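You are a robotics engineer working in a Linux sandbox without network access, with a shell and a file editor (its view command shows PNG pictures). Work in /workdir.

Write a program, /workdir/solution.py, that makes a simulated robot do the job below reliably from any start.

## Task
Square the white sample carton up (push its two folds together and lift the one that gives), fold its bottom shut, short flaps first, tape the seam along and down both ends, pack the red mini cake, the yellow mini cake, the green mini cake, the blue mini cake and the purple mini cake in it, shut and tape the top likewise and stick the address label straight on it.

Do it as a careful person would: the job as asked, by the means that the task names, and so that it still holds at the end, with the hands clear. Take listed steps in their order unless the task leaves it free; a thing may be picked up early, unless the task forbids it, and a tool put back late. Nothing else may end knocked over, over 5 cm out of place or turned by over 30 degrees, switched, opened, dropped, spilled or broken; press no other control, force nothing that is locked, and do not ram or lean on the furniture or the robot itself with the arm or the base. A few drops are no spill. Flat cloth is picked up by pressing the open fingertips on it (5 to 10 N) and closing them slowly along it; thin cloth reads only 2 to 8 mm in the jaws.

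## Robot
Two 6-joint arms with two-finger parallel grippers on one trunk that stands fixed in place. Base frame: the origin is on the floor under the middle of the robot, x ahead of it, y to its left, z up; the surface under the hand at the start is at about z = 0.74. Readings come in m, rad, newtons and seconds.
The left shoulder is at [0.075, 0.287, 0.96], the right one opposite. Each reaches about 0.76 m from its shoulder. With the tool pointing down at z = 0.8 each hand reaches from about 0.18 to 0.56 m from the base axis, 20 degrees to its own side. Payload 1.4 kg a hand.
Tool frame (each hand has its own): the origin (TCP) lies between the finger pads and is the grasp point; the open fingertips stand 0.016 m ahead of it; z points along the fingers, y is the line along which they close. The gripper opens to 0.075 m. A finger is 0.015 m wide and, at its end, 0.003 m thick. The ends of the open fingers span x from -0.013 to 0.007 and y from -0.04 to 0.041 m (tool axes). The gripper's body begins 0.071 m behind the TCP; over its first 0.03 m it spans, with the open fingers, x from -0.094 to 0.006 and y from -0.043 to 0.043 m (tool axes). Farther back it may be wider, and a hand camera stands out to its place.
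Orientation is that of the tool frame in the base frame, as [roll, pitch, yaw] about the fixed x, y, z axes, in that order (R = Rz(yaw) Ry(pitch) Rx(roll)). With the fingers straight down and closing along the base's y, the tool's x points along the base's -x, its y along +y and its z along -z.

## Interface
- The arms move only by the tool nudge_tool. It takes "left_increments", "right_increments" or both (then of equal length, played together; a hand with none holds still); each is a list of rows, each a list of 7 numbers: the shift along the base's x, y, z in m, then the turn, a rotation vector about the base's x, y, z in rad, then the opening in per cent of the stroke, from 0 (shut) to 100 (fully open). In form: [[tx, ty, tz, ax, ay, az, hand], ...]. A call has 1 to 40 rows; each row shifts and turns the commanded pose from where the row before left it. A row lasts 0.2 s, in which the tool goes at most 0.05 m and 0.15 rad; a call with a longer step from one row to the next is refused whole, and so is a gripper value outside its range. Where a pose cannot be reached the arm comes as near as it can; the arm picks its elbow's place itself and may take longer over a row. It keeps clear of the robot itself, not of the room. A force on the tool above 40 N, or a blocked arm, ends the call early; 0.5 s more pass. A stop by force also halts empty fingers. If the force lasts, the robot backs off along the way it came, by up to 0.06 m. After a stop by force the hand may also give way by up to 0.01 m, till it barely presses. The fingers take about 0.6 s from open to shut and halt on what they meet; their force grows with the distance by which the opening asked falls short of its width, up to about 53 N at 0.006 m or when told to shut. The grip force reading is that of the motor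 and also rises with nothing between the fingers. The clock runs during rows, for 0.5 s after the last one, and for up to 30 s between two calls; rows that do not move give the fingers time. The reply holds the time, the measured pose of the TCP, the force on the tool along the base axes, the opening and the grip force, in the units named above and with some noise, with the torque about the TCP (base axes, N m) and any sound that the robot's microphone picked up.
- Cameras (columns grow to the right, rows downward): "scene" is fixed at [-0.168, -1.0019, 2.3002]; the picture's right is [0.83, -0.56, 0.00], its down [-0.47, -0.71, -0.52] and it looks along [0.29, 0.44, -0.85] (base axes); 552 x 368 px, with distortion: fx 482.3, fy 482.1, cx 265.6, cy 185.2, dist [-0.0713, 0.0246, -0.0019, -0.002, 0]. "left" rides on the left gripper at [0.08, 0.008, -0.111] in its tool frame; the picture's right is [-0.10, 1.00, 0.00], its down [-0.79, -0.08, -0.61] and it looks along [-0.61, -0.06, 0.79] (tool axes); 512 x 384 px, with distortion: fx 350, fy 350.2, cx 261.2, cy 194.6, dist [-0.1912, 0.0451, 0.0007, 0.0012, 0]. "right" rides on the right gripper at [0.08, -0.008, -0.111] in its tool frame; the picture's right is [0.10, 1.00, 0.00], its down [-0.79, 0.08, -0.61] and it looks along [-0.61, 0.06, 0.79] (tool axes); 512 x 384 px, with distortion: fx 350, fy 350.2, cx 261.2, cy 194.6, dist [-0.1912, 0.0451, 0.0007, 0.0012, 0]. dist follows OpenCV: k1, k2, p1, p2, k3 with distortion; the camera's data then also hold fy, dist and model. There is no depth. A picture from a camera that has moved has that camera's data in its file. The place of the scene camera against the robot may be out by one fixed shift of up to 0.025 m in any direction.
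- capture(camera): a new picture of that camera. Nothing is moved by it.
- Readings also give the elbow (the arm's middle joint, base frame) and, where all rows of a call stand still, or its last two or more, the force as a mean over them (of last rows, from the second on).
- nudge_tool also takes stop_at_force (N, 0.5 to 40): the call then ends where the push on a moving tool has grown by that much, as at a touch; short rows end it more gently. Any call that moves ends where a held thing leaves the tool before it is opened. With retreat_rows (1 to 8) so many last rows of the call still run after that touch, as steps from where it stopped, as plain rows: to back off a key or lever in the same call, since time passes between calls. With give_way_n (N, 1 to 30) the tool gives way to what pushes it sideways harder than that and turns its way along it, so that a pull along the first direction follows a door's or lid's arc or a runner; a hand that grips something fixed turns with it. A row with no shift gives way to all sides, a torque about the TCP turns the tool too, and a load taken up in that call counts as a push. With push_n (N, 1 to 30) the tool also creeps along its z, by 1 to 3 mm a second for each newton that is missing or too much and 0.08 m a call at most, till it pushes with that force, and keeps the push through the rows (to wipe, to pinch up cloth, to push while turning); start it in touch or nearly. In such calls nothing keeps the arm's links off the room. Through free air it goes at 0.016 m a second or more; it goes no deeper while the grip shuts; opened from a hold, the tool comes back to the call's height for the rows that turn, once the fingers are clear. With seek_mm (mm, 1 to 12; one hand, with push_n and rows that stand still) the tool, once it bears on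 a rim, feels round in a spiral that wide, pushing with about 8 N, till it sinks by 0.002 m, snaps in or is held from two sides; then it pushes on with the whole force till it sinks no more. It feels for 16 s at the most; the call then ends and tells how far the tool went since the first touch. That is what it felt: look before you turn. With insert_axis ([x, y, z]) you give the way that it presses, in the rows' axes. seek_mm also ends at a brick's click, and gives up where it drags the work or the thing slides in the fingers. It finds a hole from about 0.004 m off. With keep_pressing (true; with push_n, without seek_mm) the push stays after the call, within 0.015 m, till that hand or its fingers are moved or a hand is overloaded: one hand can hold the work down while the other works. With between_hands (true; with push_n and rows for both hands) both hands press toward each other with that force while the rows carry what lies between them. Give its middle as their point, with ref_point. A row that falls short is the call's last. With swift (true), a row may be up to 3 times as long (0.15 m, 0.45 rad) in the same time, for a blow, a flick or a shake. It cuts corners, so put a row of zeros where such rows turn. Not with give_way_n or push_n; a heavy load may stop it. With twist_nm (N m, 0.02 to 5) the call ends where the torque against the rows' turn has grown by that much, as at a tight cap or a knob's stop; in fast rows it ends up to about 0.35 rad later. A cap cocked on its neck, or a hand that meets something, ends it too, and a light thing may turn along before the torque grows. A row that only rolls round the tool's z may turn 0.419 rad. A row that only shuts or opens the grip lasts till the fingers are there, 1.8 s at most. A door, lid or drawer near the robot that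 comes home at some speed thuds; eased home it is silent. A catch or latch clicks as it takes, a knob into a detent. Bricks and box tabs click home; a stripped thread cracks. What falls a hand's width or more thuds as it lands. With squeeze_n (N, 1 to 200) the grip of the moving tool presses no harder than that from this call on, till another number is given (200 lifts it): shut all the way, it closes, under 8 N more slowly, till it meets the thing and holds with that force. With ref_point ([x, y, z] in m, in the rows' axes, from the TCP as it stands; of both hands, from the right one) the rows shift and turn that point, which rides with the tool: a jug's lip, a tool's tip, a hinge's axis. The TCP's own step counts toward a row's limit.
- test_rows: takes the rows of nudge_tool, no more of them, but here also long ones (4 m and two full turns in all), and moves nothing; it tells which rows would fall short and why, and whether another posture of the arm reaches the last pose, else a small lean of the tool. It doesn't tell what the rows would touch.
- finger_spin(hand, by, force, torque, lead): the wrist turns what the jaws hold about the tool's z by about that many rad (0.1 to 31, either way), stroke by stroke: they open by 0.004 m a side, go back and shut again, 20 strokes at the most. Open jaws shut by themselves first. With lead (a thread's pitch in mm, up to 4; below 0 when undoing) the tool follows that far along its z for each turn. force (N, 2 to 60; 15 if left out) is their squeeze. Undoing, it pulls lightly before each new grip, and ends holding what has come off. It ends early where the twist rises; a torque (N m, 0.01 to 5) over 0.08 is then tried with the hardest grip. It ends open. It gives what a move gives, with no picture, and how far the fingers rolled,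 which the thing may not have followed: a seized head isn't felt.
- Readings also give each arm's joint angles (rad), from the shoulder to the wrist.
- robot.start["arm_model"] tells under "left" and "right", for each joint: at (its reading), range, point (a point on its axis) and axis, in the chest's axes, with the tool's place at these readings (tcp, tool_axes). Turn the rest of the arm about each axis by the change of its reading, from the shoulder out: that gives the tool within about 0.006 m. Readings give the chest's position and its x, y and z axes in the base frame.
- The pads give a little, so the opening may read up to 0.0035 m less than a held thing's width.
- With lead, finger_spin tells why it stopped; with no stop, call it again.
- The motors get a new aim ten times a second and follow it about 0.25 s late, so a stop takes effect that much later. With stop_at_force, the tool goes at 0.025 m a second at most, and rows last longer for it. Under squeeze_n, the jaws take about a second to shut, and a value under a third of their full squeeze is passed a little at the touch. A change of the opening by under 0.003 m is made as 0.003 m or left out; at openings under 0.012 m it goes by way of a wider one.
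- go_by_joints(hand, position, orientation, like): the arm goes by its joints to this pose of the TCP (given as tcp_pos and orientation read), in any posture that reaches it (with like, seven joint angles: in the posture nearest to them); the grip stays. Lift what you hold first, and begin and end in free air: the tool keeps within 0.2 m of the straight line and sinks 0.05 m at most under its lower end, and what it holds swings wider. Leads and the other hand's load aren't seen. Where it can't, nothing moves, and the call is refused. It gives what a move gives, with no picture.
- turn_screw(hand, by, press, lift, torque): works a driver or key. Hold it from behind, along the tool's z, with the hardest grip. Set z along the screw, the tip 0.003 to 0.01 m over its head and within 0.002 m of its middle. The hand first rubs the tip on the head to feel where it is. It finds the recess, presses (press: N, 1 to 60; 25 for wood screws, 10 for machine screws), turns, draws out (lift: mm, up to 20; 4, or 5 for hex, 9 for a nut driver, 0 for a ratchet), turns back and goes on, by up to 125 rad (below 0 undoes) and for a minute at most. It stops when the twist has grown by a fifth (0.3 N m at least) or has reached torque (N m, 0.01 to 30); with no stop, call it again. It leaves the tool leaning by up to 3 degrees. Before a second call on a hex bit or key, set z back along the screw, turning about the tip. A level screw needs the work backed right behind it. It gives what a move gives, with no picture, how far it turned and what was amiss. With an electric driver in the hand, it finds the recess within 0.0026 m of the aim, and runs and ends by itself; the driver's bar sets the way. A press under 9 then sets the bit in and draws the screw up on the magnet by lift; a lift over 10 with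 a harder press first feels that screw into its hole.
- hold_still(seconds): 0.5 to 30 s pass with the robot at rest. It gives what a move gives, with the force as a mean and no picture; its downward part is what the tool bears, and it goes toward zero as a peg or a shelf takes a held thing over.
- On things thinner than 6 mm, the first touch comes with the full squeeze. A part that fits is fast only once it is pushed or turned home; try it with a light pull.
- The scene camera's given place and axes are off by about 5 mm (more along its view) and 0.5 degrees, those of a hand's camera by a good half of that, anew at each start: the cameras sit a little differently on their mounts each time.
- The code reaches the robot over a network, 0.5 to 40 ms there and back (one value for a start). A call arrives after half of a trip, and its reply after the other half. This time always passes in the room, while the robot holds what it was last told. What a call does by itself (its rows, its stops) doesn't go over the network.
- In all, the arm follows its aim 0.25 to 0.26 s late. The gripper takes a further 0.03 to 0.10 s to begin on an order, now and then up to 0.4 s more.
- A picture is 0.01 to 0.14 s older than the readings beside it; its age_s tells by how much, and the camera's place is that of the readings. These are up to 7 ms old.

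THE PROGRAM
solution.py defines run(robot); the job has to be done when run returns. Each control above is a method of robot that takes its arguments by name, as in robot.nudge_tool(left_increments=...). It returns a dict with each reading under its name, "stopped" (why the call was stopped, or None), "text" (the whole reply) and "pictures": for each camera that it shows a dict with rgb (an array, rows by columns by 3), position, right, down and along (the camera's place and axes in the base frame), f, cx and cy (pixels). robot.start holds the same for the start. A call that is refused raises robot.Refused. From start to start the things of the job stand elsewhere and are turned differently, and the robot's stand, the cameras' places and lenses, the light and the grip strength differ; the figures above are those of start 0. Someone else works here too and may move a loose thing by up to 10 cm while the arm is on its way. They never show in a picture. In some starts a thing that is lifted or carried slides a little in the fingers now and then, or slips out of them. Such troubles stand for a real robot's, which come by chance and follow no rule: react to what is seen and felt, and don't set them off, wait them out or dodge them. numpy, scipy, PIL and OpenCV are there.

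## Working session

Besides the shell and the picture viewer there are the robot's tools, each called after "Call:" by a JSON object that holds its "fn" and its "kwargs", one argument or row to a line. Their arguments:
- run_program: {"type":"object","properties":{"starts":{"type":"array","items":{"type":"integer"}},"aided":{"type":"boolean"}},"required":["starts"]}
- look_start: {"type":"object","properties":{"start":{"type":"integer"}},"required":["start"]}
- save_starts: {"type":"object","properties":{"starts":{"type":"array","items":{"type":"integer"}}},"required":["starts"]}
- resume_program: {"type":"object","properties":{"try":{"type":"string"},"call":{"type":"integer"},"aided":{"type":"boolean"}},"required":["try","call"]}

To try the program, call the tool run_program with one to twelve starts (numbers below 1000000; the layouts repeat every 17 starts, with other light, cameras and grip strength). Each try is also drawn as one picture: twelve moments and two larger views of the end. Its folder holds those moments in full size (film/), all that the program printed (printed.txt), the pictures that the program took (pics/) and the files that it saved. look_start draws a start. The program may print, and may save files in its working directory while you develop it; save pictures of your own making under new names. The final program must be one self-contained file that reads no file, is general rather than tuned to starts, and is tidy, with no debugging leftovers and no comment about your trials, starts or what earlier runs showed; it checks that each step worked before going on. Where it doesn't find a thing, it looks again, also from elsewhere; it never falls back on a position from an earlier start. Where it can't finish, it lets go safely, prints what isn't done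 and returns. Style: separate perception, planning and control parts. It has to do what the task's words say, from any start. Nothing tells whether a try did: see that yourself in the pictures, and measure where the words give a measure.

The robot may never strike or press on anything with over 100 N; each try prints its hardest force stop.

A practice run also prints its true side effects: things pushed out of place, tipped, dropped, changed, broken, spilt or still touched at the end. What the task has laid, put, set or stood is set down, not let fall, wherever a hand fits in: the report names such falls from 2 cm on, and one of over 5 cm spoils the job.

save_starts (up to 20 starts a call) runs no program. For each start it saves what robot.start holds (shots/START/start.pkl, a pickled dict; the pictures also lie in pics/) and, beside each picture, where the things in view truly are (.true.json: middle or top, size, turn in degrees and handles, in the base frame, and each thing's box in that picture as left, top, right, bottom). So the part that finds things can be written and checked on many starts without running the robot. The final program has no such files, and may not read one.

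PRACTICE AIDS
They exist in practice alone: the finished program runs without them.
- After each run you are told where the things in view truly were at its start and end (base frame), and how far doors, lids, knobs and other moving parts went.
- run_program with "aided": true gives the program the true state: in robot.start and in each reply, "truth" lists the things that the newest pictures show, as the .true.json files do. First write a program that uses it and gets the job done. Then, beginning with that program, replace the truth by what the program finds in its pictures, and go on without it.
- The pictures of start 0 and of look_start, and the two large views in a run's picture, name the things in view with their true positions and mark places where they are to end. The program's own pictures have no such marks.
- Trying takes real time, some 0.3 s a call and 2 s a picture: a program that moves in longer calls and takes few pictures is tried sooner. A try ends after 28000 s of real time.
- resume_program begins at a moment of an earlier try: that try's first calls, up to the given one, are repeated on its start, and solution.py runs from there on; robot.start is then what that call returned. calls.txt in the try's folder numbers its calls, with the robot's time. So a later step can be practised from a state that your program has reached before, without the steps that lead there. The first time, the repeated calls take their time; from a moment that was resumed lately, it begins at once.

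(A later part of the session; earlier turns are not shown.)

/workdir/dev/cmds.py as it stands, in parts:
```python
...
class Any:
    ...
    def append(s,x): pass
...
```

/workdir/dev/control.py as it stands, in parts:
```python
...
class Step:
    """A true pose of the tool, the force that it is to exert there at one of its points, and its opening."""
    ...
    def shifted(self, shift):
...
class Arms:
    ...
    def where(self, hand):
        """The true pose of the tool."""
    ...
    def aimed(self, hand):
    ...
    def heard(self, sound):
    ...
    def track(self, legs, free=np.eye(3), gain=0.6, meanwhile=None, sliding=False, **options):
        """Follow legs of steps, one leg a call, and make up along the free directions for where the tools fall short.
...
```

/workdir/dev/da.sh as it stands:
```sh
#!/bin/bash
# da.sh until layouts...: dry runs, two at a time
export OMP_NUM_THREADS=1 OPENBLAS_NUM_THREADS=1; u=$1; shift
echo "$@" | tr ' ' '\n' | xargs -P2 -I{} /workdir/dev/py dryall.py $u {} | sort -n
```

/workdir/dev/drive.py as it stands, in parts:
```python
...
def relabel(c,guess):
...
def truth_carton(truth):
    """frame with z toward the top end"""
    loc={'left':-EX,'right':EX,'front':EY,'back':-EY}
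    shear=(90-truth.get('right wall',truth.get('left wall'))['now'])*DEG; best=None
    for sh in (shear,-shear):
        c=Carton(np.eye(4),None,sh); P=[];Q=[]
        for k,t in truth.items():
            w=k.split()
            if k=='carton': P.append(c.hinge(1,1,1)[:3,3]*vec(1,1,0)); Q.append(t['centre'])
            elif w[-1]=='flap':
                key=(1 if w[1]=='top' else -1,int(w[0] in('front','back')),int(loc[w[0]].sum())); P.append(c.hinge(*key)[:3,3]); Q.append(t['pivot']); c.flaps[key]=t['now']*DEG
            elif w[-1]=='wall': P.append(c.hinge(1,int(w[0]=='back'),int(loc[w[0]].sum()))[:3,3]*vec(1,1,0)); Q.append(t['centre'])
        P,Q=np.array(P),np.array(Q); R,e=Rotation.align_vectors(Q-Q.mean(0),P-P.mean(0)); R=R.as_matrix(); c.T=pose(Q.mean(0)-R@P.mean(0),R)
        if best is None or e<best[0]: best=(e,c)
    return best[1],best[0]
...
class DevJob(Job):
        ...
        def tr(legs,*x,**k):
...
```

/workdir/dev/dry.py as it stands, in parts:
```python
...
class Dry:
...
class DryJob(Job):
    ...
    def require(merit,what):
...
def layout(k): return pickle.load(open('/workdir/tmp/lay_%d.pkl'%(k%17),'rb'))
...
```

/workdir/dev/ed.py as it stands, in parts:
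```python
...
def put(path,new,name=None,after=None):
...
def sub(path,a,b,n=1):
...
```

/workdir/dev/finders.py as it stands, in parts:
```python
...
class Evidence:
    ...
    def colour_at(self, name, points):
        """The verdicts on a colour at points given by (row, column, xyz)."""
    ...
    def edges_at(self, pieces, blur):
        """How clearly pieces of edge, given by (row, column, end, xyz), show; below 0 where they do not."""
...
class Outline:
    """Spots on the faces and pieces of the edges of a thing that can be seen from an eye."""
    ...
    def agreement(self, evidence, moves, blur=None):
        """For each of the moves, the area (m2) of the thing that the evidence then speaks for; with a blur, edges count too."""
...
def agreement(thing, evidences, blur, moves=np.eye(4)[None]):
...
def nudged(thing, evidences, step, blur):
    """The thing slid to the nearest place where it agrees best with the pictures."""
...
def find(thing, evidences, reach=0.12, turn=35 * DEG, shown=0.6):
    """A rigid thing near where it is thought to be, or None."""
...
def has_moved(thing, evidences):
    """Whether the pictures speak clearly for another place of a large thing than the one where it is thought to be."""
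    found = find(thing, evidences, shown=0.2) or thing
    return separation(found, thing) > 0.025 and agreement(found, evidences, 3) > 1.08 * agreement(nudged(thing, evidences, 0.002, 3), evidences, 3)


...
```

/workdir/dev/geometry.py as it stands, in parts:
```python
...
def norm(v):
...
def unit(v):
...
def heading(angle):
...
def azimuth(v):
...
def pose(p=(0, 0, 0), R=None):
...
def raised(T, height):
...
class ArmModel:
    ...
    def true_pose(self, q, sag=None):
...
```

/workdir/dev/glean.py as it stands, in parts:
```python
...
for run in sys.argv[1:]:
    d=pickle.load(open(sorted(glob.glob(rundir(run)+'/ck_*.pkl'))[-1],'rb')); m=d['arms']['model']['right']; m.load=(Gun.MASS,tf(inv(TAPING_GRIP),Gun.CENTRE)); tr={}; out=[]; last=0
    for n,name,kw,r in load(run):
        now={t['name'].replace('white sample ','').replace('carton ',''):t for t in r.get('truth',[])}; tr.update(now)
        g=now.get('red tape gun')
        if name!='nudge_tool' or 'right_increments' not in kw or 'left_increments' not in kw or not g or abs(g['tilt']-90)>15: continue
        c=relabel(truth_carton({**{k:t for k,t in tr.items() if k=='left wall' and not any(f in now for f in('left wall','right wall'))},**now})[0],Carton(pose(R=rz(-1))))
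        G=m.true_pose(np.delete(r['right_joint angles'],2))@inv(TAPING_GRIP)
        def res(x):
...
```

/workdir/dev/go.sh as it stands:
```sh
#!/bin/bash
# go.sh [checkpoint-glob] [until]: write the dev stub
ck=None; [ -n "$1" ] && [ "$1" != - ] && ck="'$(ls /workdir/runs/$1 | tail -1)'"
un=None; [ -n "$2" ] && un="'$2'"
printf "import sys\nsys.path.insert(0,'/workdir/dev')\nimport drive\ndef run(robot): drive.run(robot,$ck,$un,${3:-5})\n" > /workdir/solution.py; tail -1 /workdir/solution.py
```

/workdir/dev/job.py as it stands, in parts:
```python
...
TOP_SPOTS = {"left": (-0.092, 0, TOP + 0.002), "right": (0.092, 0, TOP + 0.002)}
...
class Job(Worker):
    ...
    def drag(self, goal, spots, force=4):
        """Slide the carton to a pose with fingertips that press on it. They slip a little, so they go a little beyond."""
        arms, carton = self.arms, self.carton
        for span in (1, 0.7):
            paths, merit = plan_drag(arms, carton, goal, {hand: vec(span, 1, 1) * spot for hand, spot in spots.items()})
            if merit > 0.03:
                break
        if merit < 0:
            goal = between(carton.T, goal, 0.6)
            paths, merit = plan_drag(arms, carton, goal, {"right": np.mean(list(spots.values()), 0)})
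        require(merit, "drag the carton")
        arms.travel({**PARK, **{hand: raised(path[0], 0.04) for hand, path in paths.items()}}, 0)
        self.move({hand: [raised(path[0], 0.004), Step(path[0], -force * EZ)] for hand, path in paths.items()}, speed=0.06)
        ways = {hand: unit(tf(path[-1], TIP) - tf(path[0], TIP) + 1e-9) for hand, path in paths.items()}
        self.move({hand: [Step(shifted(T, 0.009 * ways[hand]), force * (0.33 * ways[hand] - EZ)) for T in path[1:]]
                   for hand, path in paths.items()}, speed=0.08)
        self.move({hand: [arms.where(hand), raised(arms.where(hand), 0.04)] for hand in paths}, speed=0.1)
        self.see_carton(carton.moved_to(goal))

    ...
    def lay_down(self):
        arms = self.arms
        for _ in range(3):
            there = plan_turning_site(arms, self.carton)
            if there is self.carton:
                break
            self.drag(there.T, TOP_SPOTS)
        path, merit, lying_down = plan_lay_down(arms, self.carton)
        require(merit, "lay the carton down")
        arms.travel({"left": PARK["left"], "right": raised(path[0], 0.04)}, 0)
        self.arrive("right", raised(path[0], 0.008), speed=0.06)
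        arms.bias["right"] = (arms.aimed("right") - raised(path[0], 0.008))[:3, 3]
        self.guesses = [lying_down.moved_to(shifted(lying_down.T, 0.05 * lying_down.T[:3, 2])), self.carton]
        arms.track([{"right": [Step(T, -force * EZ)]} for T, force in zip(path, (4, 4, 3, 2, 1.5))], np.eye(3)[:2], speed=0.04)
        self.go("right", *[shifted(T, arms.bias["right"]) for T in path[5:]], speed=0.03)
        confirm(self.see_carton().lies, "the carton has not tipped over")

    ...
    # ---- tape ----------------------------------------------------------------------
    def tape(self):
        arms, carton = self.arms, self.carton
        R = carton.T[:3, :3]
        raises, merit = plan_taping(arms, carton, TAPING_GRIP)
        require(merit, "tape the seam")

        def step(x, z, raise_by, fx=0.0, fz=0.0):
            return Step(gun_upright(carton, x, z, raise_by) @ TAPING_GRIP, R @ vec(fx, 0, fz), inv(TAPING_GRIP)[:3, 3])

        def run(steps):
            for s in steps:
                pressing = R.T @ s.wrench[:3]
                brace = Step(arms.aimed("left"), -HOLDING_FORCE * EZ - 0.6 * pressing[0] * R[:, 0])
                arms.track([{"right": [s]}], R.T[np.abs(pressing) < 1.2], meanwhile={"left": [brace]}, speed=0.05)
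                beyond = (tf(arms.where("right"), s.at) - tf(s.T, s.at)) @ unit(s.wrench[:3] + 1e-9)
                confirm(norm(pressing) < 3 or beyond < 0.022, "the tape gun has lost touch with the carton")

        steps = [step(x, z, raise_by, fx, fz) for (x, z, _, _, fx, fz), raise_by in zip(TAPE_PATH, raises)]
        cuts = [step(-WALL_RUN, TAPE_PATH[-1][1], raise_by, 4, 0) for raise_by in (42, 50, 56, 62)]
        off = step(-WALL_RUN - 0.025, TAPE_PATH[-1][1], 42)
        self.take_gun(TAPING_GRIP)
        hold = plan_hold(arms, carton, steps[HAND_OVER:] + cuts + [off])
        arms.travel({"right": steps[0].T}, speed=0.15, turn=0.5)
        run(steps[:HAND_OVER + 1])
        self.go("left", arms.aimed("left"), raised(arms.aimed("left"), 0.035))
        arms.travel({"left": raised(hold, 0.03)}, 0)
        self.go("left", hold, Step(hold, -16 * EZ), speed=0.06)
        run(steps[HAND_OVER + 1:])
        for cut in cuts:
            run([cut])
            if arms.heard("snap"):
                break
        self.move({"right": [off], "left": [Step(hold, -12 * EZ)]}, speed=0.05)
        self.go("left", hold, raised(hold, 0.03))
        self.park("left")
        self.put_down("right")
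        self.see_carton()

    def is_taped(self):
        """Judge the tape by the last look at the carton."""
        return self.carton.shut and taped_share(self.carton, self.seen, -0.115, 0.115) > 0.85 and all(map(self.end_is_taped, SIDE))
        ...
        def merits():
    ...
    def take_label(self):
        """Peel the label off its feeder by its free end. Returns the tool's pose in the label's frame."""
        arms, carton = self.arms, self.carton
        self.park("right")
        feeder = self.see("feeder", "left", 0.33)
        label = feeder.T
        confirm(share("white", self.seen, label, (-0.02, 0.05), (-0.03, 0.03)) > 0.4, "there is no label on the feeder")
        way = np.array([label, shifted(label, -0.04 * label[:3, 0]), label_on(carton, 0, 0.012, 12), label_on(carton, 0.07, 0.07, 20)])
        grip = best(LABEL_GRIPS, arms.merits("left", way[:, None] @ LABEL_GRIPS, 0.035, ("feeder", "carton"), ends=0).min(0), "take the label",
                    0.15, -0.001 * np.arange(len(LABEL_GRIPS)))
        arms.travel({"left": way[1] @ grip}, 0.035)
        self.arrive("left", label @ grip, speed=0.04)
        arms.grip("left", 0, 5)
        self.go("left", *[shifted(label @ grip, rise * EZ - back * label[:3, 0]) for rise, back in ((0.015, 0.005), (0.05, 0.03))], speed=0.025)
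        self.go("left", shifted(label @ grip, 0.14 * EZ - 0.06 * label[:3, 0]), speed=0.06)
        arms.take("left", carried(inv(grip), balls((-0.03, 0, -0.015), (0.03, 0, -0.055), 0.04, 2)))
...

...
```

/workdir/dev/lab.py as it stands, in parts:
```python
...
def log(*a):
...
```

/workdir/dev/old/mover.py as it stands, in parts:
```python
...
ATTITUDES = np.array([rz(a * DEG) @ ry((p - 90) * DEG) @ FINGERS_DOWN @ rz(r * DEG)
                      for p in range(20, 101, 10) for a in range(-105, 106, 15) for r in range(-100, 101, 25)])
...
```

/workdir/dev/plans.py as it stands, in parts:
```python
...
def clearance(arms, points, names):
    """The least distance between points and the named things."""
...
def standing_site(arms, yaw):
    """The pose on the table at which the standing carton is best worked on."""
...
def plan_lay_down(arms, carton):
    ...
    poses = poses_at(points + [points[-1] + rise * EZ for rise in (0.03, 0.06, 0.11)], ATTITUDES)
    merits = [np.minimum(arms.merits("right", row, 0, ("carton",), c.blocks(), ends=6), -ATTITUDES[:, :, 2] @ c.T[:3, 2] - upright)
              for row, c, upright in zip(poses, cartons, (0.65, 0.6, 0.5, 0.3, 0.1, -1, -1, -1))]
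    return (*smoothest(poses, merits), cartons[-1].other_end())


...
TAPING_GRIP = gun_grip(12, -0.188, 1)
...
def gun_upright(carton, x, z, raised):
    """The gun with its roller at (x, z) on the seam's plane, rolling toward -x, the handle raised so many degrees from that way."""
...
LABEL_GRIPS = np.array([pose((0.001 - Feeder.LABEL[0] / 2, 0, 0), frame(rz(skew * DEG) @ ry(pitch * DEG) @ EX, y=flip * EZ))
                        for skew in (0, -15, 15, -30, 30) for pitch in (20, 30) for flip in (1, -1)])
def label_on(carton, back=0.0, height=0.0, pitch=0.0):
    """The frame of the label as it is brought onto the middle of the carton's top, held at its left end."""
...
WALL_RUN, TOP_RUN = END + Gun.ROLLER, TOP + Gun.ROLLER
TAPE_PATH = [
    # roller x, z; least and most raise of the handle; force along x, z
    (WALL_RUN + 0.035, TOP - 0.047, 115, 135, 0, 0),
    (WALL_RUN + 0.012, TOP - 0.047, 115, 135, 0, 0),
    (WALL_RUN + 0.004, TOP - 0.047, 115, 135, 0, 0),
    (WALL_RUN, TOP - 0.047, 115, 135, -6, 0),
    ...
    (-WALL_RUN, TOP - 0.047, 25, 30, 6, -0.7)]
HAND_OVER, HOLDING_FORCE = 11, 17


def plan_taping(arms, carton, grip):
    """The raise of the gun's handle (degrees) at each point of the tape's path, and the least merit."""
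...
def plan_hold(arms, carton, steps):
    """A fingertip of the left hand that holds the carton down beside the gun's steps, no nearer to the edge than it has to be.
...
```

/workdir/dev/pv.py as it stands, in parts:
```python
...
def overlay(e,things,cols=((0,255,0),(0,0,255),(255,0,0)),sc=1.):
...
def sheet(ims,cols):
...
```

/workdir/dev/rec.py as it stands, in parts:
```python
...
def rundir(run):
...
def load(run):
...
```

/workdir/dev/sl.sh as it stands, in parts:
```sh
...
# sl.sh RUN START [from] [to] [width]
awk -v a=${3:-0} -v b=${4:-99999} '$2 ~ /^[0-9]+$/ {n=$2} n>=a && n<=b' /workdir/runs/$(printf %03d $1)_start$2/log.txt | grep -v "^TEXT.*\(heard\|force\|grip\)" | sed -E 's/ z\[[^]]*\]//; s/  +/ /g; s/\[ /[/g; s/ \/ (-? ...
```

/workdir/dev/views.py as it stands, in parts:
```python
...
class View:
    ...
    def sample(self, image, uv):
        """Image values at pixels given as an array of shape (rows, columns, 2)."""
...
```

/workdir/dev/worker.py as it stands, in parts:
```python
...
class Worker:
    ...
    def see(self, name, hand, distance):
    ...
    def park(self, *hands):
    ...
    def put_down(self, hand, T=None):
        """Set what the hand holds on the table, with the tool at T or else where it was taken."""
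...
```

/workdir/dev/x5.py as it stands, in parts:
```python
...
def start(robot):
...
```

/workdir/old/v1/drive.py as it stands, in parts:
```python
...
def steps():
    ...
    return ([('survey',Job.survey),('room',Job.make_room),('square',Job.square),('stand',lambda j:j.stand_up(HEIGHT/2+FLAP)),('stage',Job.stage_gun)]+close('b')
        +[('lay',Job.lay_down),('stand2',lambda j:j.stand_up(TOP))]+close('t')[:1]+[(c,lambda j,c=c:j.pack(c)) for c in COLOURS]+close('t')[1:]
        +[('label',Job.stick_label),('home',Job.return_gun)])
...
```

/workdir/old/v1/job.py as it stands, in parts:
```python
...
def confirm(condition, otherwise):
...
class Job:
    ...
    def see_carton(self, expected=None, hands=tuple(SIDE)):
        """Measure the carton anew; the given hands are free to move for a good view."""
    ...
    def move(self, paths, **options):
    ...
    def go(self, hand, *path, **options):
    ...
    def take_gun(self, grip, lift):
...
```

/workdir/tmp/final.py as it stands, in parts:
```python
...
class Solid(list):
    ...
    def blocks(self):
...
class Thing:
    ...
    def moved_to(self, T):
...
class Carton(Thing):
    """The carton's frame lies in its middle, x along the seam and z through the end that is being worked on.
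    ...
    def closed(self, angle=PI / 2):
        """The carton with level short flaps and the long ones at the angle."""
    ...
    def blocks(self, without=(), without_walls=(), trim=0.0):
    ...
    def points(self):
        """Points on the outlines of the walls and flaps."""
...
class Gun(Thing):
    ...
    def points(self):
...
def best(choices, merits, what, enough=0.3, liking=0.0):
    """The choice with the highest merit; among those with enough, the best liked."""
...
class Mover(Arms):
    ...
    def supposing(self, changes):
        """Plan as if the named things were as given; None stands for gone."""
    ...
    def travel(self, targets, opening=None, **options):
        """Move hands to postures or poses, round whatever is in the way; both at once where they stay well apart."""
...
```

```bash
cd /workdir/dev; export OMP_NUM_THREADS=1 OPENBLAS_NUM_THREADS=1; ./py glean.py 71_120 71_124 72_136 72_146 73_143 73_148 2>&1 | expand -t 10
```

```text
71_120    240       -2/-0/4*  -2/0/4*   -5/1/6*   2/0/7*    1/1/7*    5/0/8*    5/0/8*    6/0/6*    -5/-1/2*  -3/-1/1*  2/-1/2*
71_120    684       -4/-1/2*  -2/-1/3*  -4/0/5*   0/0/6*    1/0/7*    3/0/7*    3/0/7*    5/-0/6*   -3/0/1*   -1/0/0    -1/-1/0*
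71_124    304       -4/-0/1*  -1/0/1*   -20/5/2   -15/5/2   4/9/2*    -11/14/2  -14/15/2  -17/14/3  10/10/2   15/9/4    20/7/10
71_124    401       2/-2/-3   5/-2/-3*  3/-2/0*   6/-3/0    8/-3/0*   10/-3/1*  11/-3/2*  11/-3/0*  6/2/-3*   8/2/-3    8/1/-4
71_124    832       3/-1/1*   4/-1/3*   0/-0/4*   6/-1/4*   3/-0/5*   3/-0/6*   4/-0/5*   4/-0/4*   -2/1/0*   -2/1/-1*  2/1/1*
72_136    280       -5/0/1*   -4/0/0*   -4/1/5*   0/0/5*    -1/0/6*   0/0/7*    -4/1/8*   -1/0/6*   -9/0/2*   -6/0/2*   -5/0/1*
72_136    706       -10/-0/-1*          -12/-0/0* -7/1/5*   -3/0/3*   -1/0/5*   0/0/6*    -1/0/7*   1/-0/5*   -4/-1/1*  -3/-1/1*  -1/-1/1*
72_146    265       -2/-1/2*  1/-1/3*   -9/0/5*   -2/-0/6*  1/0/5*    2/0/6*    4/1/6*    6/0/6*    -6/-1/0*  0/-1/1*   1/-1/1*
73_143    247       -1/0/2*   0/0/2*    1/1/4*    4/0/5*    4/0/6*    6/0/6*    5/0/6*    5/0/5*    3/1/1*    3/1/1*    4/0/1*
73_143    646       11/-4/0*  10/-4/-1* 13/-4/3*  13/-4/3*  15/-4/4*  15/-4/4   15/-4/4   17/-4/4   10/3/-1*  13/3/1*   14/4/0*
73_143    724       3/-0/2*   3/0/1*    2/-0/4*   5/-0/5*   3/-0/5*   9/-1/5*   9/-1/5*   6/0/5*    3/1/-2*   5/1/-1*   5/1/-2*
73_148    288       -1/-0/4*  -4/0/4*   -5/2/8*   -2/2/8*   5/1/9*    4/2/10*   7/2/11*   8/2/9*    -20/-7/5
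73_148    361       -3/1/3*   -4/1/3*   -7/2/6*   -4/2/9*   -2/2/7*   0/2/10*   2/2/9*    3/2/9*    -3/-0/4*  -3/-0/5*  -2/-1/3*
73_148    769       -1/1/4*   1/1/2*    -3/2/7*   2/1/6*    5/1/7*    1/2/8*    4/2/9*    8/1/8*    -2/-0/3*  0/-1/3*   1/-1/2*
```

```bash
cd /workdir/dev; export OMP_NUM_THREADS=1 OPENBLAS_NUM_THREADS=1; ls ../runs/073_start143/see_6[2-4]*; cat > /tmp/v2.py <<'E'
from pv import *
ims=[]
s=sample('073_start143/see_632_carton*'); c=s['things']['carton']
ims.append(overlay(s['ev'][0],[Gun(gun_upright(c,.1,TOP+.03,110))]))
s=sample('073_start143/see_64*_near*'); e=s['ev'][0]
ims.append(overlay(e,[s['expected']]))
sheet(ims,2)
E
./py /tmp/v2.py; cat views.py | sed -n '/^class View/,$p'; ls ../runs/0[4-6]*/pics | grep -c right
```

```text
../runs/073_start143/see_625_carton.pkl
../runs/073_start143/see_632_carton.pkl
../runs/073_start143/see_635_gun.pkl
../runs/073_start143/see_643_near.pkl
class View:
    """A picture together with the place of its camera."""

    def __init__(self, picture, hand, joints, model):
        self.rgb = picture["rgb"]
        self.K = np.array([[picture["f"], 0, picture["cx"]], [0, picture.get("fy", picture["f"]), picture["cy"]], [0, 0, 1]])
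        self.dist = np.array(picture.get("dist", np.zeros(5)), float)
        self.hand, self.joints, self.sag = hand, joints, model.sag(joints)
        self.in_tool = inv(forward(hand, joints)) @ pose(picture["position"], frame(picture["along"], x=picture["right"]))
        self.T = self.pose_under(model)

    def pose_under(self, model):
        return model.true_pose(self.joints, self.sag) @ self.in_tool @ model.mount

    @property
    def eye(self):
        return self.T[:3, 3]

    def project(self, points):
        """Pixels of points; those behind or far beside the camera land outside the picture."""
        c = tf(inv(self.T), points)
        depth = np.maximum(c[..., 2], 1e-6)
        x, y = c[..., 0] / depth, c[..., 1] / depth
        r2 = x * x + y * y
        k1, k2, p1, p2, _ = self.dist
        k = 1 + k1 * r2 + k2 * r2 * r2
        uv = np.stack([self.K[0, 0] * (x * k + 2 * p1 * x * y + p2 * (r2 + 2 * x * x)) + self.K[0, 2],
                       self.K[1, 1] * (y * k + p1 * (r2 + 2 * y * y) + 2 * p2 * x * y) + self.K[1, 2]], -1)
        return np.where((r2 > 2)[..., None], -1000.0, uv)

    def shows(self, uv, border=3):
        height, width = self.rgb.shape[:2]
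        return (uv[..., 0] > border) & (uv[..., 0] < width - 1 - border) & (uv[..., 1] > border) & (uv[..., 1] < height - 1 - border)

    def directions(self, uv):
        """Undistorted image-plane coordinates of pixels."""
        return cv2.undistortPointsIter(np.asarray(uv, float).reshape(-1, 1, 2), self.K, self.dist, None, None,
                                       (3, 20, 1e-6)).reshape(-1, 2)

    def rays(self, uv):
        xy = self.directions(uv)
        return np.c_[xy, np.ones(len(xy))] @ self.T[:3, :3].T

    def sample(self, image, uv):
        """Image values at pixels given as an array of shape (rows, columns, 2)."""
        uv = uv.astype(np.float32)
        return cv2.remap(image, uv[..., 0], uv[..., 1], cv2.INTER_LINEAR)

    def not_dark(self):
        """Pixels well clear of the black gripper and of the picture's border."""
        value = cv2.blur(self.rgb.max(2), (3, 3))
        mask = np.pad((value > 0.45 * np.percentile(value, 80))[1:-1, 1:-1], 1)
        return cv2.erode(mask.astype(np.uint8), np.ones((9, 9), np.uint8))


def plane_grid(T, x_range, y_range, step):
    """Points of a rectangle in the xy plane of pose T; rows run along x, columns along y."""
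    X, Y = np.meshgrid(np.arange(*x_range, step), np.arange(*y_range, step), indexing="ij")
    return tf(T, np.stack([X, Y, 0 * X], -1))


def table_features(view):
    """Specks and grain of the table top, found in the picture as it would look from straight above."""
    grid = plane_grid(pose((0, 0, TABLE_Z + 0.005)), (0.15, 0.9), (-0.85, 0.45), 0.001)
    uv = view.project(grid)
    near = np.linalg.norm(grid - view.eye, axis=-1) < min(0.68, 2.1 * (view.eye[2] - TABLE_Z))
    weight = ((view.sample(view.not_dark().astype(np.float32), uv) > 0.99) & near).astype(np.float32)
    grey = view.sample(np.log(cv2.cvtColor(view.rgb, cv2.COLOR_RGB2GRAY).astype(np.float32) + 10), uv)

    def smooth(sigma):
        return cv2.GaussianBlur(grey * weight, (0, 0), sigma) / (cv2.GaussianBlur(weight, (0, 0), sigma) + 1e-6)

    texture = (128 + 110 * np.tanh((smooth(1) - smooth(8)) * weight / 0.08)).astype(np.uint8)
    sift = cv2.SIFT_create(contrastThreshold=0.02, edgeThreshold=8)
    found = sift.detect(texture, cv2.erode(weight.astype(np.uint8), np.ones((9, 9), np.uint8)))
    spots = sorted({(round(k.pt[0], 2), round(k.pt[1], 2)) for k in found if k.size < 12})
    if len(spots) < 20:
        return None
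    keys, descriptors = sift.compute(texture, [cv2.KeyPoint(x, y, 7, 0) for x, y in spots])
    points = grid[0, 0] + 0.001 * np.array([(k.pt[1], k.pt[0], 0) for k in keys])
    pixels = view.project(points)
    colour = view.sample(cv2.blur(view.rgb, (7, 7)).astype(np.float32), pixels[:, None])[:, 0] + 1
    return dict(points=points.astype(np.float32), xy=view.directions(pixels), descriptors=descriptors,
                warmth=np.log(colour[:, 0] / colour[:, 2]))


def match_features(a, b):
    """Index pairs of the features that two views share."""
    cost = (a["descriptors"] ** 2).sum(1)[:, None] + (b["descriptors"] ** 2).sum(1) - 2 * a["descriptors"] @ b["descriptors"].T
    for k in (0, 1):
        cost[np.abs(a["points"][:, k, None] - b["points"][:, k]) > 0.08] = 1e9
    i, j = np.arange(len(cost)), cost.argmin(1)
    best, mutual = cost[i, j], cost.argmin(0)[j] == i
    cost[i, j] = 1e9
    keep = mutual & (best < 0.64 * cost.min(1)) & (best < 1e8)
    i, j = i[keep], j[keep]
    if len(i) >= 10:
        _, inliers = cv2.findHomography(a["points"][i, :2] * 1000, b["points"][j, :2] * 1000, cv2.RANSAC, 4.0)
        if inliers is not None and inliers.sum() >= 10:
            return i[inliers.ravel() > 0], j[inliers.ravel() > 0]
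    return i[:0], j[:0]


def feature_tracks(views):
    """Observations (view, point, direction) of points seen more than once, their rough places, and which are wood."""
    features = {k: f for k, f in enumerate(map(table_features, views)) if f}
    offsets = dict(zip(features, np.cumsum([0] + [len(f["xy"]) for f in features.values()])))
    links = [np.stack([offsets[a] + i, offsets[b] + j]) for a in features for b in features if a < b
             for i, j in [match_features(features[a], features[b])]]
    links = np.concatenate(links, 1)
    seen_in = np.concatenate([np.full(len(f["xy"]), k) for k, f in features.items()])
    xy, places, warmth = (np.concatenate([f[name] for f in features.values()]) for name in ("xy", "points", "warmth"))
    _, label = connected_components(coo_matrix((np.ones(links.shape[1]), links), shape=(len(xy),) * 2), directed=False)
    count, view_count = np.bincount(label), np.bincount(np.unique(label * 100 + seen_in) // 100)
    keep = (count[label] >= 2) & (view_count[label] == count[label])
    seen_in, xy, places, warmth = seen_in[keep], xy[keep], places[keep], warmth[keep]
    point = np.unique(label[keep], return_inverse=True)[1]
    wood = np.zeros(len(point))
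    for hand in SIDE:
        own = np.array([v.hand == hand for v in views])[seen_in]
        if own.sum() < 200:
            raise Failure("the %s camera shows too little of the table" % hand)
        low, high = np.percentile(warmth[own], (3, 90))
        wood[own] = np.abs(warmth[own] - np.median(warmth[own & (warmth > (low + high) / 2)])) < 0.12
    count = np.bincount(point)
    places = np.stack([np.bincount(point, places[:, k]) / count for k in range(3)], 1)
    return seen_in, point, xy, places, np.bincount(point, wood) / count > 0.7


def skew(v):
    zero = 0 * v[:, 0]
    return np.array([[zero, -v[:, 2], v[:, 1]], [v[:, 2], zero, -v[:, 0]], [-v[:, 1], v[:, 0], zero]]).transpose(2, 0, 1)


def summed(index, values, size):
    total = np.zeros(size + values.shape[1:])
    np.add.at(total, index, values)
    return total


def calibrate(views):
    """Bundle adjustment of both arms' errors from views of the table. Returns the models and the misfit (px)."""
    seen_in, point, xy, places, wood = feature_tracks(views)
    n, m = len(views), len(places)
    spread = np.tile(ArmModel.SPREAD, 2)
    slack = np.tile(np.r_[[0.0003] * 3, [0.0012] * 3], n)

    def models_of(errors):
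        return {hand: ArmModel(hand, errors[18 * k:18 * k + 18]) for k, hand in enumerate(SIDE)}

    def cameras(errors):
        models = models_of(errors)
        return [v.pose_under(models[v.hand]) for v in views]

    def tool_offsets(errors):
        models = models_of(errors)
        return np.concatenate([models[v.hand].true_pose(v.joints, v.sag)[:3, 3] - forward(v.hand, v.joints)[:3, 3]
                               for v in views]) / 0.012

    errors, play = np.zeros(36), np.zeros(6 * n)
    for step in range(18):
        ideal, offsets = cameras(errors), tool_offsets(errors)
        if step % 6 == 0:
            nearby = [errors + e for e in np.eye(36) * 1e-5]
            by_error = np.array([np.concatenate([difference(A, B) for A, B in zip(ideal, cameras(e))]) for e in nearby]).T / 1e-5
            by_all = np.c_[by_error, np.eye(6 * n)]
            by_offset = np.c_[np.array([tool_offsets(e) - offsets for e in nearby]).T / 1e-5, np.zeros((3 * n, 6 * n))]
        T = np.array([moved(A, d) for A, d in zip(ideal, play.reshape(n, 6))])[seen_in]
        ray = places[point] - T[:, :3, 3]
        local = np.einsum("nji,nj->ni", T[:, :3, :3], ray)
        residual = (local[:, :2] / local[:, 2:] - xy) * 350
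        by_point = np.zeros((len(ray), 2, 3))
        by_point[:, 0, 0] = by_point[:, 1, 1] = 350 / local[:, 2]
        by_point[:, :, 2] = -350 * local[:, :2] / local[:, 2:] ** 2
        by_point = by_point @ T[:, :3, :3].transpose(0, 2, 1)
        J = np.concatenate([-by_point, by_point @ skew(ray), by_point, residual[:, :, None]], 2)
        misfit = np.linalg.norm(residual, axis=1)
        N = J.transpose(0, 2, 1) @ J / (0.8 ** 2 * (1 + (misfit / max(0.6, 20 * 0.6 ** step)) ** 2))[:, None, None]
        per_view, per_point = summed(seen_in, N[:, :6], (n,)), summed(point, N[:, 6:9], (m,))
        height = places[:, 2] - TABLE_Z
        flatness = np.where(wood, 1 / (0.001 ** 2 * (1 + (height / max(0.0015, 0.03 * 0.65 ** step)) ** 2)), 1 / 0.03 ** 2)
        per_point[:, 2, 8] += flatness
        per_point[:, 2, 9] += flatness * height
        V = np.linalg.inv(per_point[:, :, 6:9] + 100 * np.eye(3))
        W = summed((seen_in, point), N[:, :6, 6:9], (n, m)).transpose(0, 2, 1, 3).reshape(6 * n, m, 3)
        Y = np.einsum("anj,njk->ank", W, V).reshape(6 * n, -1)
        A = -Y @ W.reshape(6 * n, -1).T
        for k in range(n):
            A[6 * k:6 * k + 6, 6 * k:6 * k + 6] += per_view[k, :, :6]
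        gradient = per_view[:, :, 9].ravel() - Y @ per_point[:, :, 9].ravel()
        prior = 1 / np.r_[spread, slack] ** 2
        change = -np.linalg.solve(by_all.T @ A @ by_all + by_offset.T @ by_offset + np.diag(prior),
                                  by_all.T @ gradient + by_offset.T @ offsets + prior * np.r_[errors, play])
        errors, play = errors + change[:36], play + change[36:]
        places = places - np.einsum("njk,nk->nj", V, per_point[:, :, 9] + np.einsum("anj,a->nj", W, by_all @ change))
    models = models_of(errors)
    for view, d in zip(views, play.reshape(n, 6)):
        view.T = moved(view.pose_under(models[view.hand]), d)
    return models, float(np.median(misfit))
822
```

View /workdir/tmp/m.png

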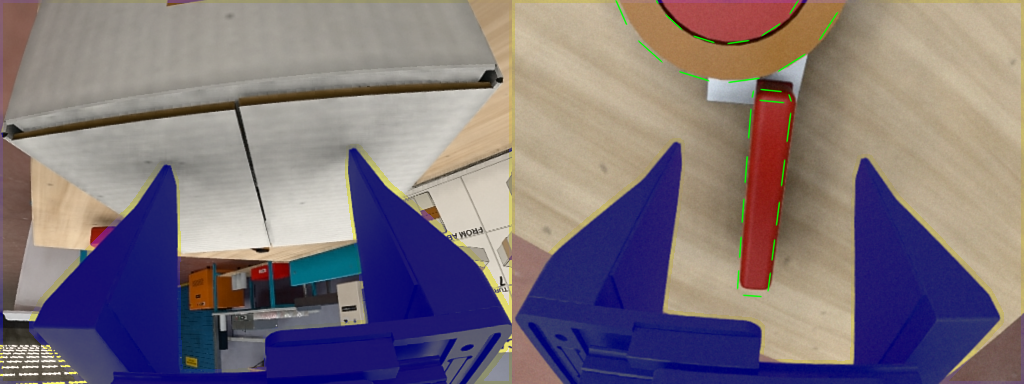

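```bash
cd /workdir/dev; export OMP_NUM_THREADS=1 OPENBLAS_NUM_THREADS=1; cat > ltrace.py <<'E'
"""ltrace.py RUN_S... : lay-downs: per call tip angle of carton / slide of its foot / fingertip y on the top; attitude"""
from drive import *
from rec import load, rundir
from dbg import att
for run in sys.argv[1:]:
    d=pickle.load(open(sorted(glob.glob(rundir(run)+'/ck_*.pkl'))[-1],'rb')); m=d['arms']['model']['right']; tr={}
    ends=[int(l.split()[1]) for l in open(rundir(run)+'/log.txt') if l.startswith('SEE') and 'lay_down' in l]; out={e:[] for e in ends}; f0={}
    for n,name,kw,r in load(run):
        now={t['name'].replace('white sample ','').replace('carton ',''):t for t in r.get('truth',[])}; tr.update(now)
        e=[e for e in ends if e-20<n<e]
        if not e or name!='nudge_tool' or 'left_increments' in kw: continue
        c=truth_carton({**{k:t for k,t in tr.items() if k=='left wall' and not any(f in now for f in('left wall','right wall'))},**now})[0]
        c=relabel(c,Carton(pose(R=rz(-1.4)@rx(-.7)))); T=m.true_pose(np.delete(r['right_joint angles'],2)); p=tf(inv(c.T),tf(T,TIP))
        if abs(p[2]-TOP)>.02: continue
        foot=c.at(0,(WIDTH+CARD)/2,-HEIGHT/2-FLAP); f0.setdefault(e[0],foot); R=c.T[:3,:3].T@T[:3,:3]
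        out[e[0]].append('%d/%d/%d(%.2f %.2f %.2f)'%(np.arccos(min(1,c.T[2,2]))/DEG,1000*(foot-f0[e[0]])[0],1000*p[1],*R[2]))
    for e in ends: print(run,e,*out[e][-6:])
E
./py ltrace.py 69_110 71_120 71_124 72_136 72_146 73_143 73_148 | sed 's/0\./\./g'
```

```text
69_110 522 0/0/69(-.05 -.18 -.98) 0/0/68(-.05 -.17 -.98) 0/0/64(-.04 -.15 -.99) 11/5/63(-.13 -.35 -.93) 25/4/63(-.22 -.55 -.81) 34/3/66(-.25 -.74 -.62)
71_120 316 1/0/64(-.22 .22 -.95) 10/3/64(-.22 .43 -.88) 23/3/64(-.21 .63 -.75) 34/3/65(-.20 .77 -.61) 47/-11/63(-.19 .88 -.43) 89/-76/-159(.14 .88 .46)
71_124 488 0/0/67(-.31 -.14 -.94) 0/0/68(-.31 -.14 -.94) 0/1/66(-.31 -.13 -.94) 10/6/66(-.35 -.30 -.89) 24/5/65(-.38 -.53 -.76) 34/5/65(-.39 -.66 -.64)
72_136 352 0/0/65(-.05 .17 -.98) 0/0/64(-.05 .17 -.99) 0/1/60(-.05 .16 -.99) 11/4/59(-.04 .36 -.93) 24/4/60(-.02 .58 -.82) 35/3/60(-.00 .72 -.69)
72_146 332 0/0/54(-.05 -.13 -.99) 10/5/55(-.08 -.30 -.95) 24/5/56(-.10 -.55 -.83) 35/4/57(-.11 -.69 -.71) 46/3/58(-.12 -.82 -.56) 89/-67/-165(-.12 -.87 .47)
73_143 318 0/0/65(-.23 .27 -.94) 0/0/64(-.23 .26 -.94) 0/0/58(-.23 .23 -.95) 12/4/58(-.16 .44 -.88) 25/3/58(-.08 .63 -.77) 35/3/59(-.01 .76 -.65)
73_148 432 0/0/72(-.31 -.15 -.94) 0/0/71(-.31 -.14 -.94) 0/0/64(-.30 -.12 -.95) 12/4/65(-.38 -.32 -.87) 25/4/65(-.44 -.51 -.74) 29/4/84(-.45 -.57 -.69)
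73_148 460 1/0/64(-.05 .11 -.99) 10/1/66(-.04 .32 -.95) 23/1/66(-.02 .55 -.84) 34/0/66(-.01 .69 -.72) 45/-1/66(-.00 .82 -.57) 89/-80/-165(.02 .88 .47)
```

```bash
cd /workdir/dev; export OMP_NUM_THREADS=1 OPENBLAS_NUM_THREADS=1; cat > /tmp/t75.py <<'E'
from dry import *
d=Dry(pickle.load(open('/workdir/shots/3/start.pkl','rb'))); job=Job(d); arms=job.arms
for k in range(17):
    job.things.update(layout(k)); [job.things.pop(n) for n in COLOURS]
    c=job.things['carton']=Carton(raised(standing_site(arms,TAPING_YAW),TOP)).closed(); c.flaps={k:PI/2 for k in c.flaps}; label=job.things['feeder'].T
    way=np.array([label, shifted(label, -0.04 * label[:3, 0]), label_on(c, 0, 0.012, 12), label_on(c, 0.07, 0.07, 20)])[:,None]@LABEL_GRIPS
    old=arms.merits('left',way,.035,('feeder','carton'),ends=0).min(0); new=np.minimum(old,arms.merits('left',way[:2],.035,('feeder',),ends=0).min(0))
    f=lambda m:int(np.argmax(np.minimum(m,.15)+.01*m-.001*np.arange(20)))
    print(k,label[:2,3],round(azimuth(label[:3,0])/DEG),'old',f(old),'%.2f -> %.2f'%(old[f(old)],new[f(old)]),'new',f(new),(new*100).round().astype(int).reshape(-1,2).max(1))
E
./py /tmp/t75.py
```

```text
0 [ 0.554 -0.038] -23 old 0 0.46 -> 0.13 new 1 [ 33  38  36  49   7  11  49  49 -16 -12]
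1 [0.711 0.006] 20 old 4 0.20 -> -0.07 new 15 [  -5  -21   10    8  -53  -65   13   24 -103 -108]
2 [0.597 0.063] -15 old 0 0.39 -> 0.39 new 0 [39 49 34 49 50 49 50 49 37 38]
3 [0.535 0.069] 3 old 0 0.50 -> 0.46 new 0 [46 45 37 38 20 20 19 49  2  4]
4 [0.604 0.066] -3 old 0 0.50 -> 0.47 new 0 [47 47 40 44 28 28 38 49  4 15]
5 [ 0.675 -0.008] 8 old 0 0.35 -> -0.19 new 15 [-15   1 -11   4 -17 -33   3   9 -76 -82]
6 [0.537 0.112] -6 old 2 0.49 -> 0.49 new 2 [29 49 10 44 50 49 16 49 43 49]
7 [0.627 0.085] 0 old 0 0.50 -> 0.50 new 0 [50 49 40 43 39 40 43 49  8 32]
8 [0.579 0.021] -32 old 0 0.30 -> 0.30 new 0 [34 49 49 49 40 49 50 49 26 27]
9 [0.562 0.129] 29 old 0 0.39 -> 0.23 new 0 [ 23  24  40  37 -14  16  28  20 -50 -42]
10 [0.555 0.037] -11 old 0 0.44 -> 0.44 new 0 [44 46 27 49 19 21 32 49 -4 -3]
11 [0.66  0.005] -20 old 0 0.50 -> 0.47 new 0 [47 48 50 49 27 28 50 49 10 24]
12 [ 0.605 -0.064] -5 old 0 0.50 -> -0.25 new 15 [-16   3 -16   3 -16 -19   2   7 -41 -47]
13 [0.6   0.174] 24 old 0 0.50 -> 0.50 new 0 [50 49 40 37 31 49 25 38 16 17]
14 [0.688 0.163] 43 old 4 0.38 -> 0.30 new 4 [-39 -46  30  28 -98 -94  22  12 -95 -78]
15 [0.46  0.166] 10 old 2 0.32 -> 0.32 new 2 [  7  32  -5  22  30  49 -25  15  32  49]
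16 [0.586 0.03 ] 21 old 0 0.41 -> -0.25 new 13 [-25 -18 -16  -4 -35 -37  16  19 -63 -79]
```

```bash
cd /workdir/dev; export OMP_NUM_THREADS=1 OPENBLAS_NUM_THREADS=1; cat > /tmp/v3.py <<'E'
from pv import *
ims=[]
for f in ('073_start148/see_593*','073_start148/see_494*'):
    s=sample(f); c=s['expected']; ims+=[overlay(e,[c,find(c,s['ev'],shown=.2)]) for e in s['ev']]
sheet(ims,2)
E
./py /tmp/v3.py
```

```text
(no output)
```

View /workdir/tmp/m.png

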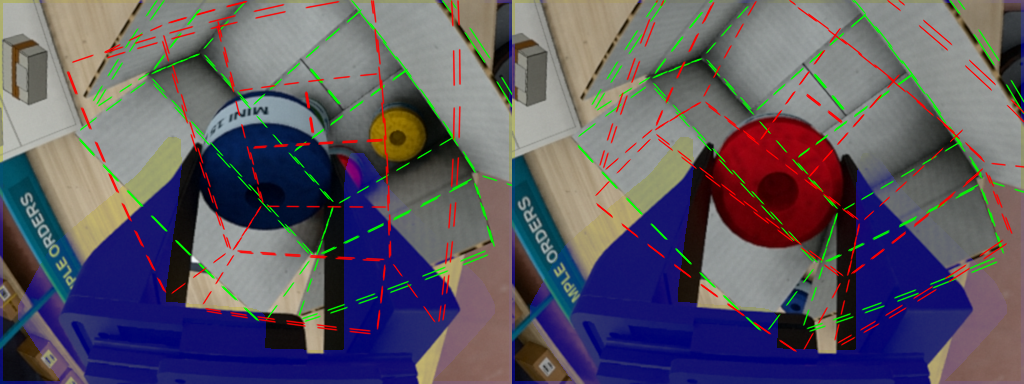

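```bash
cd /workdir/dev; export OMP_NUM_THREADS=1 OPENBLAS_NUM_THREADS=1; cat > /tmp/v4.py <<'E'
from pv import *
def bare(t,e):
    spots=Outline(t,e.view.eye).spots
    return np.concatenate([(e.colour_at("wood",p[None])>0)&(e.colour_at(k,p[None])<0) for k,p in spots.items()],1).mean()
def edges(t,e):
    o=Outline(t,e.view.eye); t=nudged(t,[e],.002,3); o=Outline(t,e.view.eye); v=e.edges_at(o.pieces[None],3)[0]; return v@o.edge_areas/((v!=0)@o.edge_areas)
for f in sorted(glob.glob('/workdir/runs/073*/see_*inside*')):
    s=sample(f); c=s['expected']; e=s['ev'][0]
    mv=[c.moved_to(shifted(c.T,d*heading(a))) for d in (.04,.08) for a in (0,1.5,3,4.5)]
    print(f[-26:-11],'bare %.3f'%bare(c,e),[int(100*bare(m,e)) for m in mv],'edges %.2f'%edges(c,e),[int(100*edges(m,e)) for m in mv],'ratio %.2f'%(agreement(find(c,[e],shown=.2),[e],3)/agreement(nudged(c,[e],.002,3),[e],3))[0],sum(bool(has_moved(m,[e])) for m in mv))
E
./py /tmp/v4.py
```

```text
tart143/see_368 bare 0.027 [12, 7, 5, 9, 18, 11, 4, 10] edges 0.27 [11, 2, -2, -5, 6, 4, 10, 14] ratio 0.99 8
tart143/see_408 bare 0.235 [34, 27, 26, 29, 43, 34, 22, 25] edges 0.24 [9, 4, -1, 5, 8, 4, 13, 12] ratio 1.03 7
tart143/see_433 bare 0.028 [13, 8, 7, 12, 20, 11, 4, 10] edges 0.27 [13, 3, -2, 0, 2, 11, 3, 11] ratio 0.96 8
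tart143/see_475 bare 0.041 [13, 7, 6, 12, 20, 10, 5, 11] edges 0.29 [13, 0, 1, 0, 4, 10, 6, 12] ratio 1.01 8
tart143/see_517 bare 0.035 [10, 17, 10, 4, 10, 19, 7, 5] edges 0.30 [12, 10, 2, 0, 6, 9, 1, 15] ratio 1.00 8
tart148/see_494 bare 0.030 [5, 2, 2, 4, 11, 1, 1, 3] edges 0.23 [11, 8, 1, 0, 2, 5, 5, 5] ratio 0.69 7
tart148/see_519 bare 0.220 [28, 32, 31, 27, 37, 34, 30, 30] edges 0.22 [10, 8, 8, 5, 5, 6, 1, 6] ratio 1.05 8
tart148/see_536 bare 0.044 [10, 8, 16, 15, 14, 10, 17, 18] edges 0.30 [8, 17, 9, 5, 0, 2, 3, 6] ratio 0.98 7
tart148/see_549 bare 0.028 [8, 2, 5, 6, 12, 3, 3, 4] edges 0.27 [8, 2, 1, -3, 3, 8, 8, 6] ratio 0.85 8
tart148/see_593 bare 0.042 [10, 5, 4, 6, 12, 6, 2, 5] edges 0.24 [12, 6, 7, -3, 1, 9, 4, 8] ratio 0.61 8
tart148/see_635 bare 0.042 [8, 13, 13, 8, 10, 16, 12, 8] edges 0.22 [7, 8, 9, 10, 4, 7, 2, 10] ratio 1.03 8
```

```bash
cd /workdir/dev; cat > /tmp/e74.py <<'E'
from ed import *
sub('finders.py','> 1.08 * agreement','> 1.1 * agreement')
put('job.py','''
    def tape(self):
        """Roll the gun up the right wall, along the seam and down the left wall, and cut the tape. The left hand holds the carton:
        first astride the seam, then beside it."""
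        arms, carton = self.arms, self.carton
        R = carton.T[:3, :3]
        raises, merit = plan_taping(arms, carton, TAPING_GRIP)
        require(merit, "tape the seam")

        def step(x, z, raise_by, fx=0.0, fz=0.0):
            T = shifted(gun_upright(carton, x, z, raise_by), -ROLLER_DRIFT * (fz < -2 and x < 0.05) * R[:, 1])
            return Step(T @ TAPING_GRIP, R @ vec(fx, 0, fz), inv(TAPING_GRIP)[:3, 3])

        def roll(steps, lower=0.0, cutting=False):
            """Returns how far the roller has gone beyond its last aim."""
            for s in [s.shifted(-lower * EZ) for s in steps]:
                pressing = R.T @ s.wrench[:3]
                brace = Step(arms.aimed("left"), -HOLDING_FORCE * EZ - 0.6 * pressing[0] * R[:, 0])
                arms.track([{"right": [s]}], R.T[np.abs(pressing) < 1.2], meanwhile={"left": [brace]}, speed=0.05)
                beyond = (tf(arms.where("right"), s.at) - tf(s.T, s.at)) @ unit(s.wrench[:3] + 1e-9)
                confirm(norm(pressing) < 3 or beyond < 0.022, "the tape gun has lost touch with the carton")
                confirm(cutting or not arms.heard("snap"), "the tape has torn")
            return beyond

        steps = [step(x, z, raise_by, fx, fz) for (x, z, _, _, fx, fz), raise_by in zip(TAPE_PATH, raises)]
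        cuts = [step(-WALL_RUN, TAPE_PATH[-1][1], raise_by, 4, 0) for raise_by in (42, 50, 56, 62)]
        off = step(-WALL_RUN - 0.025, TAPE_PATH[-1][1], 42)
        self.take_gun(TAPING_GRIP)
        hold = plan_hold(arms, carton, steps[HAND_OVER:] + cuts + [off])
        arms.travel({"right": steps[0].T}, speed=0.15, turn=0.5)
        lower = np.clip(roll(steps[:HAND_OVER + 1]) - GRIP_GIVE, 0, 0.012)
        self.go("left", arms.aimed("left"), raised(arms.aimed("left"), 0.035))
        arms.travel({"left": raised(hold, 0.03)}, 0)
        self.go("left", hold, Step(hold, -16 * EZ), speed=0.06)
        roll(steps[HAND_OVER + 1:-1], lower)
        for cut in steps[-1:] + cuts:
            roll([cut], lower, cutting=True)
            if arms.heard("snap"):
                break
        self.move({"right": [off], "left": [Step(hold, -12 * EZ)]}, speed=0.05)
        self.go("left", hold, raised(hold, 0.03))
        self.park("left")
        self.put_down("right")
        self.see_carton()
''')
sub('plans.py','HAND_OVER, HOLDING_FORCE = 11, 17','HAND_OVER, HOLDING_FORCE = 11, 17\nGRIP_GIVE, ROLLER_DRIFT = 0.004, 0.004  # how far the gun gives way upward and sideways as it presses on the top')
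sub('plans.py','''    merits = [np.minimum(arms.merits("right", row, 0, ("carton",), c.blocks(), ends=6), -ATTITUDES[:, :, 2] @ c.T[:3, 2] - upright)
              for row, c, upright in zip(poses, cartons, (0.65, 0.6, 0.5, 0.3, 0.1, -1, -1, -1))]
''','''    merits = [np.min([arms.merits("right", row, 0, ("carton",), c.blocks(), ends=6), -ATTITUDES[:, :, 2] @ c.T[:3, 2] - upright,
                      0.45 - (upright > 0) * np.abs(ATTITUDES[:, :, 0] @ c.T[:3, 2])], 0)
              for row, c, upright in zip(poses, cartons, (0.65, 0.6, 0.5, 0.3, 0.1, -1, -1, -1))]
''')
put('plans.py','''
def label_merits(arms, carton):
    """Merits of the grips for peeling the label off beside this carton and for laying it on."""
    label = arms.things["feeder"].T
    taking, laying = np.array([[label, shifted(label, -0.04 * label[:3, 0])],
                               [label_on(carton, 0, 0.012, 12), label_on(carton, 0.07, 0.07, 20)]])[:, :, None] @ LABEL_GRIPS
    with arms.supposing({"carton": carton}):
        return np.minimum(arms.merits("left", taking, 0.035, ("feeder",), ends=0), arms.merits("left", laying, 0.035, ("carton",), ends=0)).min(0)


def plan_labelling_site(arms, carton):
    """The carton where it stands, or as much farther from the feeder as the left hand needs."""
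    others = [name for name in arms.things if name not in ("carton", "table")]
    sites = [carton] + [carton.moved_to(shifted(carton.T, -shift * EY)) for shift in (0.04, 0.07, 0.1)]
    merits = [min(label_merits(arms, site).max(), 10 * clearance(arms, site.points(), others)) for site in sites]
    return best(sites, merits, "take the label", 0.05, -0.01 * np.arange(len(sites)))
''',after='label_on')
sub('job.py','''        way = np.array([label, shifted(label, -0.04 * label[:3, 0]), label_on(carton, 0, 0.012, 12), label_on(carton, 0.07, 0.07, 20)])
        grip = best(LABEL_GRIPS, arms.merits("left", way[:, None] @ LABEL_GRIPS, 0.035, ("feeder", "carton"), ends=0).min(0), "take the label",
                    0.15, -0.001 * np.arange(len(LABEL_GRIPS)))
        arms.travel({"left": way[1] @ grip}, 0.035)
''','''        grip = best(LABEL_GRIPS, label_merits(arms, self.carton), "take the label", 0.15, -0.001 * np.arange(len(LABEL_GRIPS)))
        arms.travel({"left": shifted(label @ grip, -0.04 * label[:3, 0])}, 0.035)
''')
sub('job.py','''        arms, carton = self.arms, self.carton
        self.park("right")
        feeder = self.see("feeder", "left", 0.33)
        label = feeder.T
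''','''        arms = self.arms
        there = plan_labelling_site(arms, self.carton)
        if there is not self.carton:
            self.drag(there.T, TOP_SPOTS, 6)
        self.park("right")
        label = self.see("feeder", "left", 0.33).T
''')
E
./py /tmp/e74.py; grep -h "snap" ../runs/07[123]*/log.txt | head -0; for r in 68_16 68_21 69_104 69_110 71_120 71_124; do ./sl.sh ${r%_*} ${r#*_} | grep snap; done; LOW=.08 ./da.sh - 1 5 12 14
```

```text
430snap 
445snap 
348rip 349rip 350rip 354rip 355rip 356rip, rip 360rip 361rip 362rip 363rip 368rip 369rip 371rip 373snap 
454rip 455rip 460rip 461rip 462rip 466rip 467rip, rip 468rip 469rip 474rip 475rip 478rip 479snap 
830rip 831rip 836rip 837rip 838rip 842rip 843rip, rip 844rip 845rip 850rip 851rip 853rip 855snap 
243rip 244rip 249rip 250rip 251rip 255rip 256rip, rip 257rip 258rip 263rip 264rip 266rip 268snap 
687rip 688rip 693rip 694rip 695rip, rip 699rip 700rip, rip 701rip 702rip 707rip 710rip 712snap 
307rip 308rip 309rip 313snap 315rip, rip 321snap 322rip 324snap 
405rip 406rip 410rip 412rip, rip 416rip 417rip 418rip 419rip 424rip 426rip 429snap 
835rip 836rip 841rip 842rip 843rip, rip 847rip 848rip 849rip 850rip 855rip 856rip 858rip 860snap 
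1 gun [ 0.61 -0.53] -3 carton [ 0.53 -0.15] -87 1014s bottom: slide the carton 0.08; wall view 0.02 | turn: turn the carton over 0.08; turn the carton over 0.08; lay the carton down 0.08
5 gun [ 0.6  -0.64] -17 carton [ 0.55 -0.24] -110 1022s upend: drag the carton 0.07 | bottom: slide the carton 0.08; wall view 0.02
12 gun [ 0.44 -0.74] 6 carton [ 0.45 -0.32] -94 1007s bottom: slide the carton 0.08; wall view 0.02 | label: take the label 0.07; take the label 0.07
14 gun [ 0.61 -0.47] 11 carton [ 0.5  -0.12] -71 1007s bottom: slide the carton 0.08; wall view 0.02 | turn: turn the carton over 0.08; turn the carton over 0.08; lay the carton down 0.08
```

```bash
cd /workdir/dev
./go.sh - "" 6
```

```text
def run(robot): drive.run(robot,None,None,6)
```

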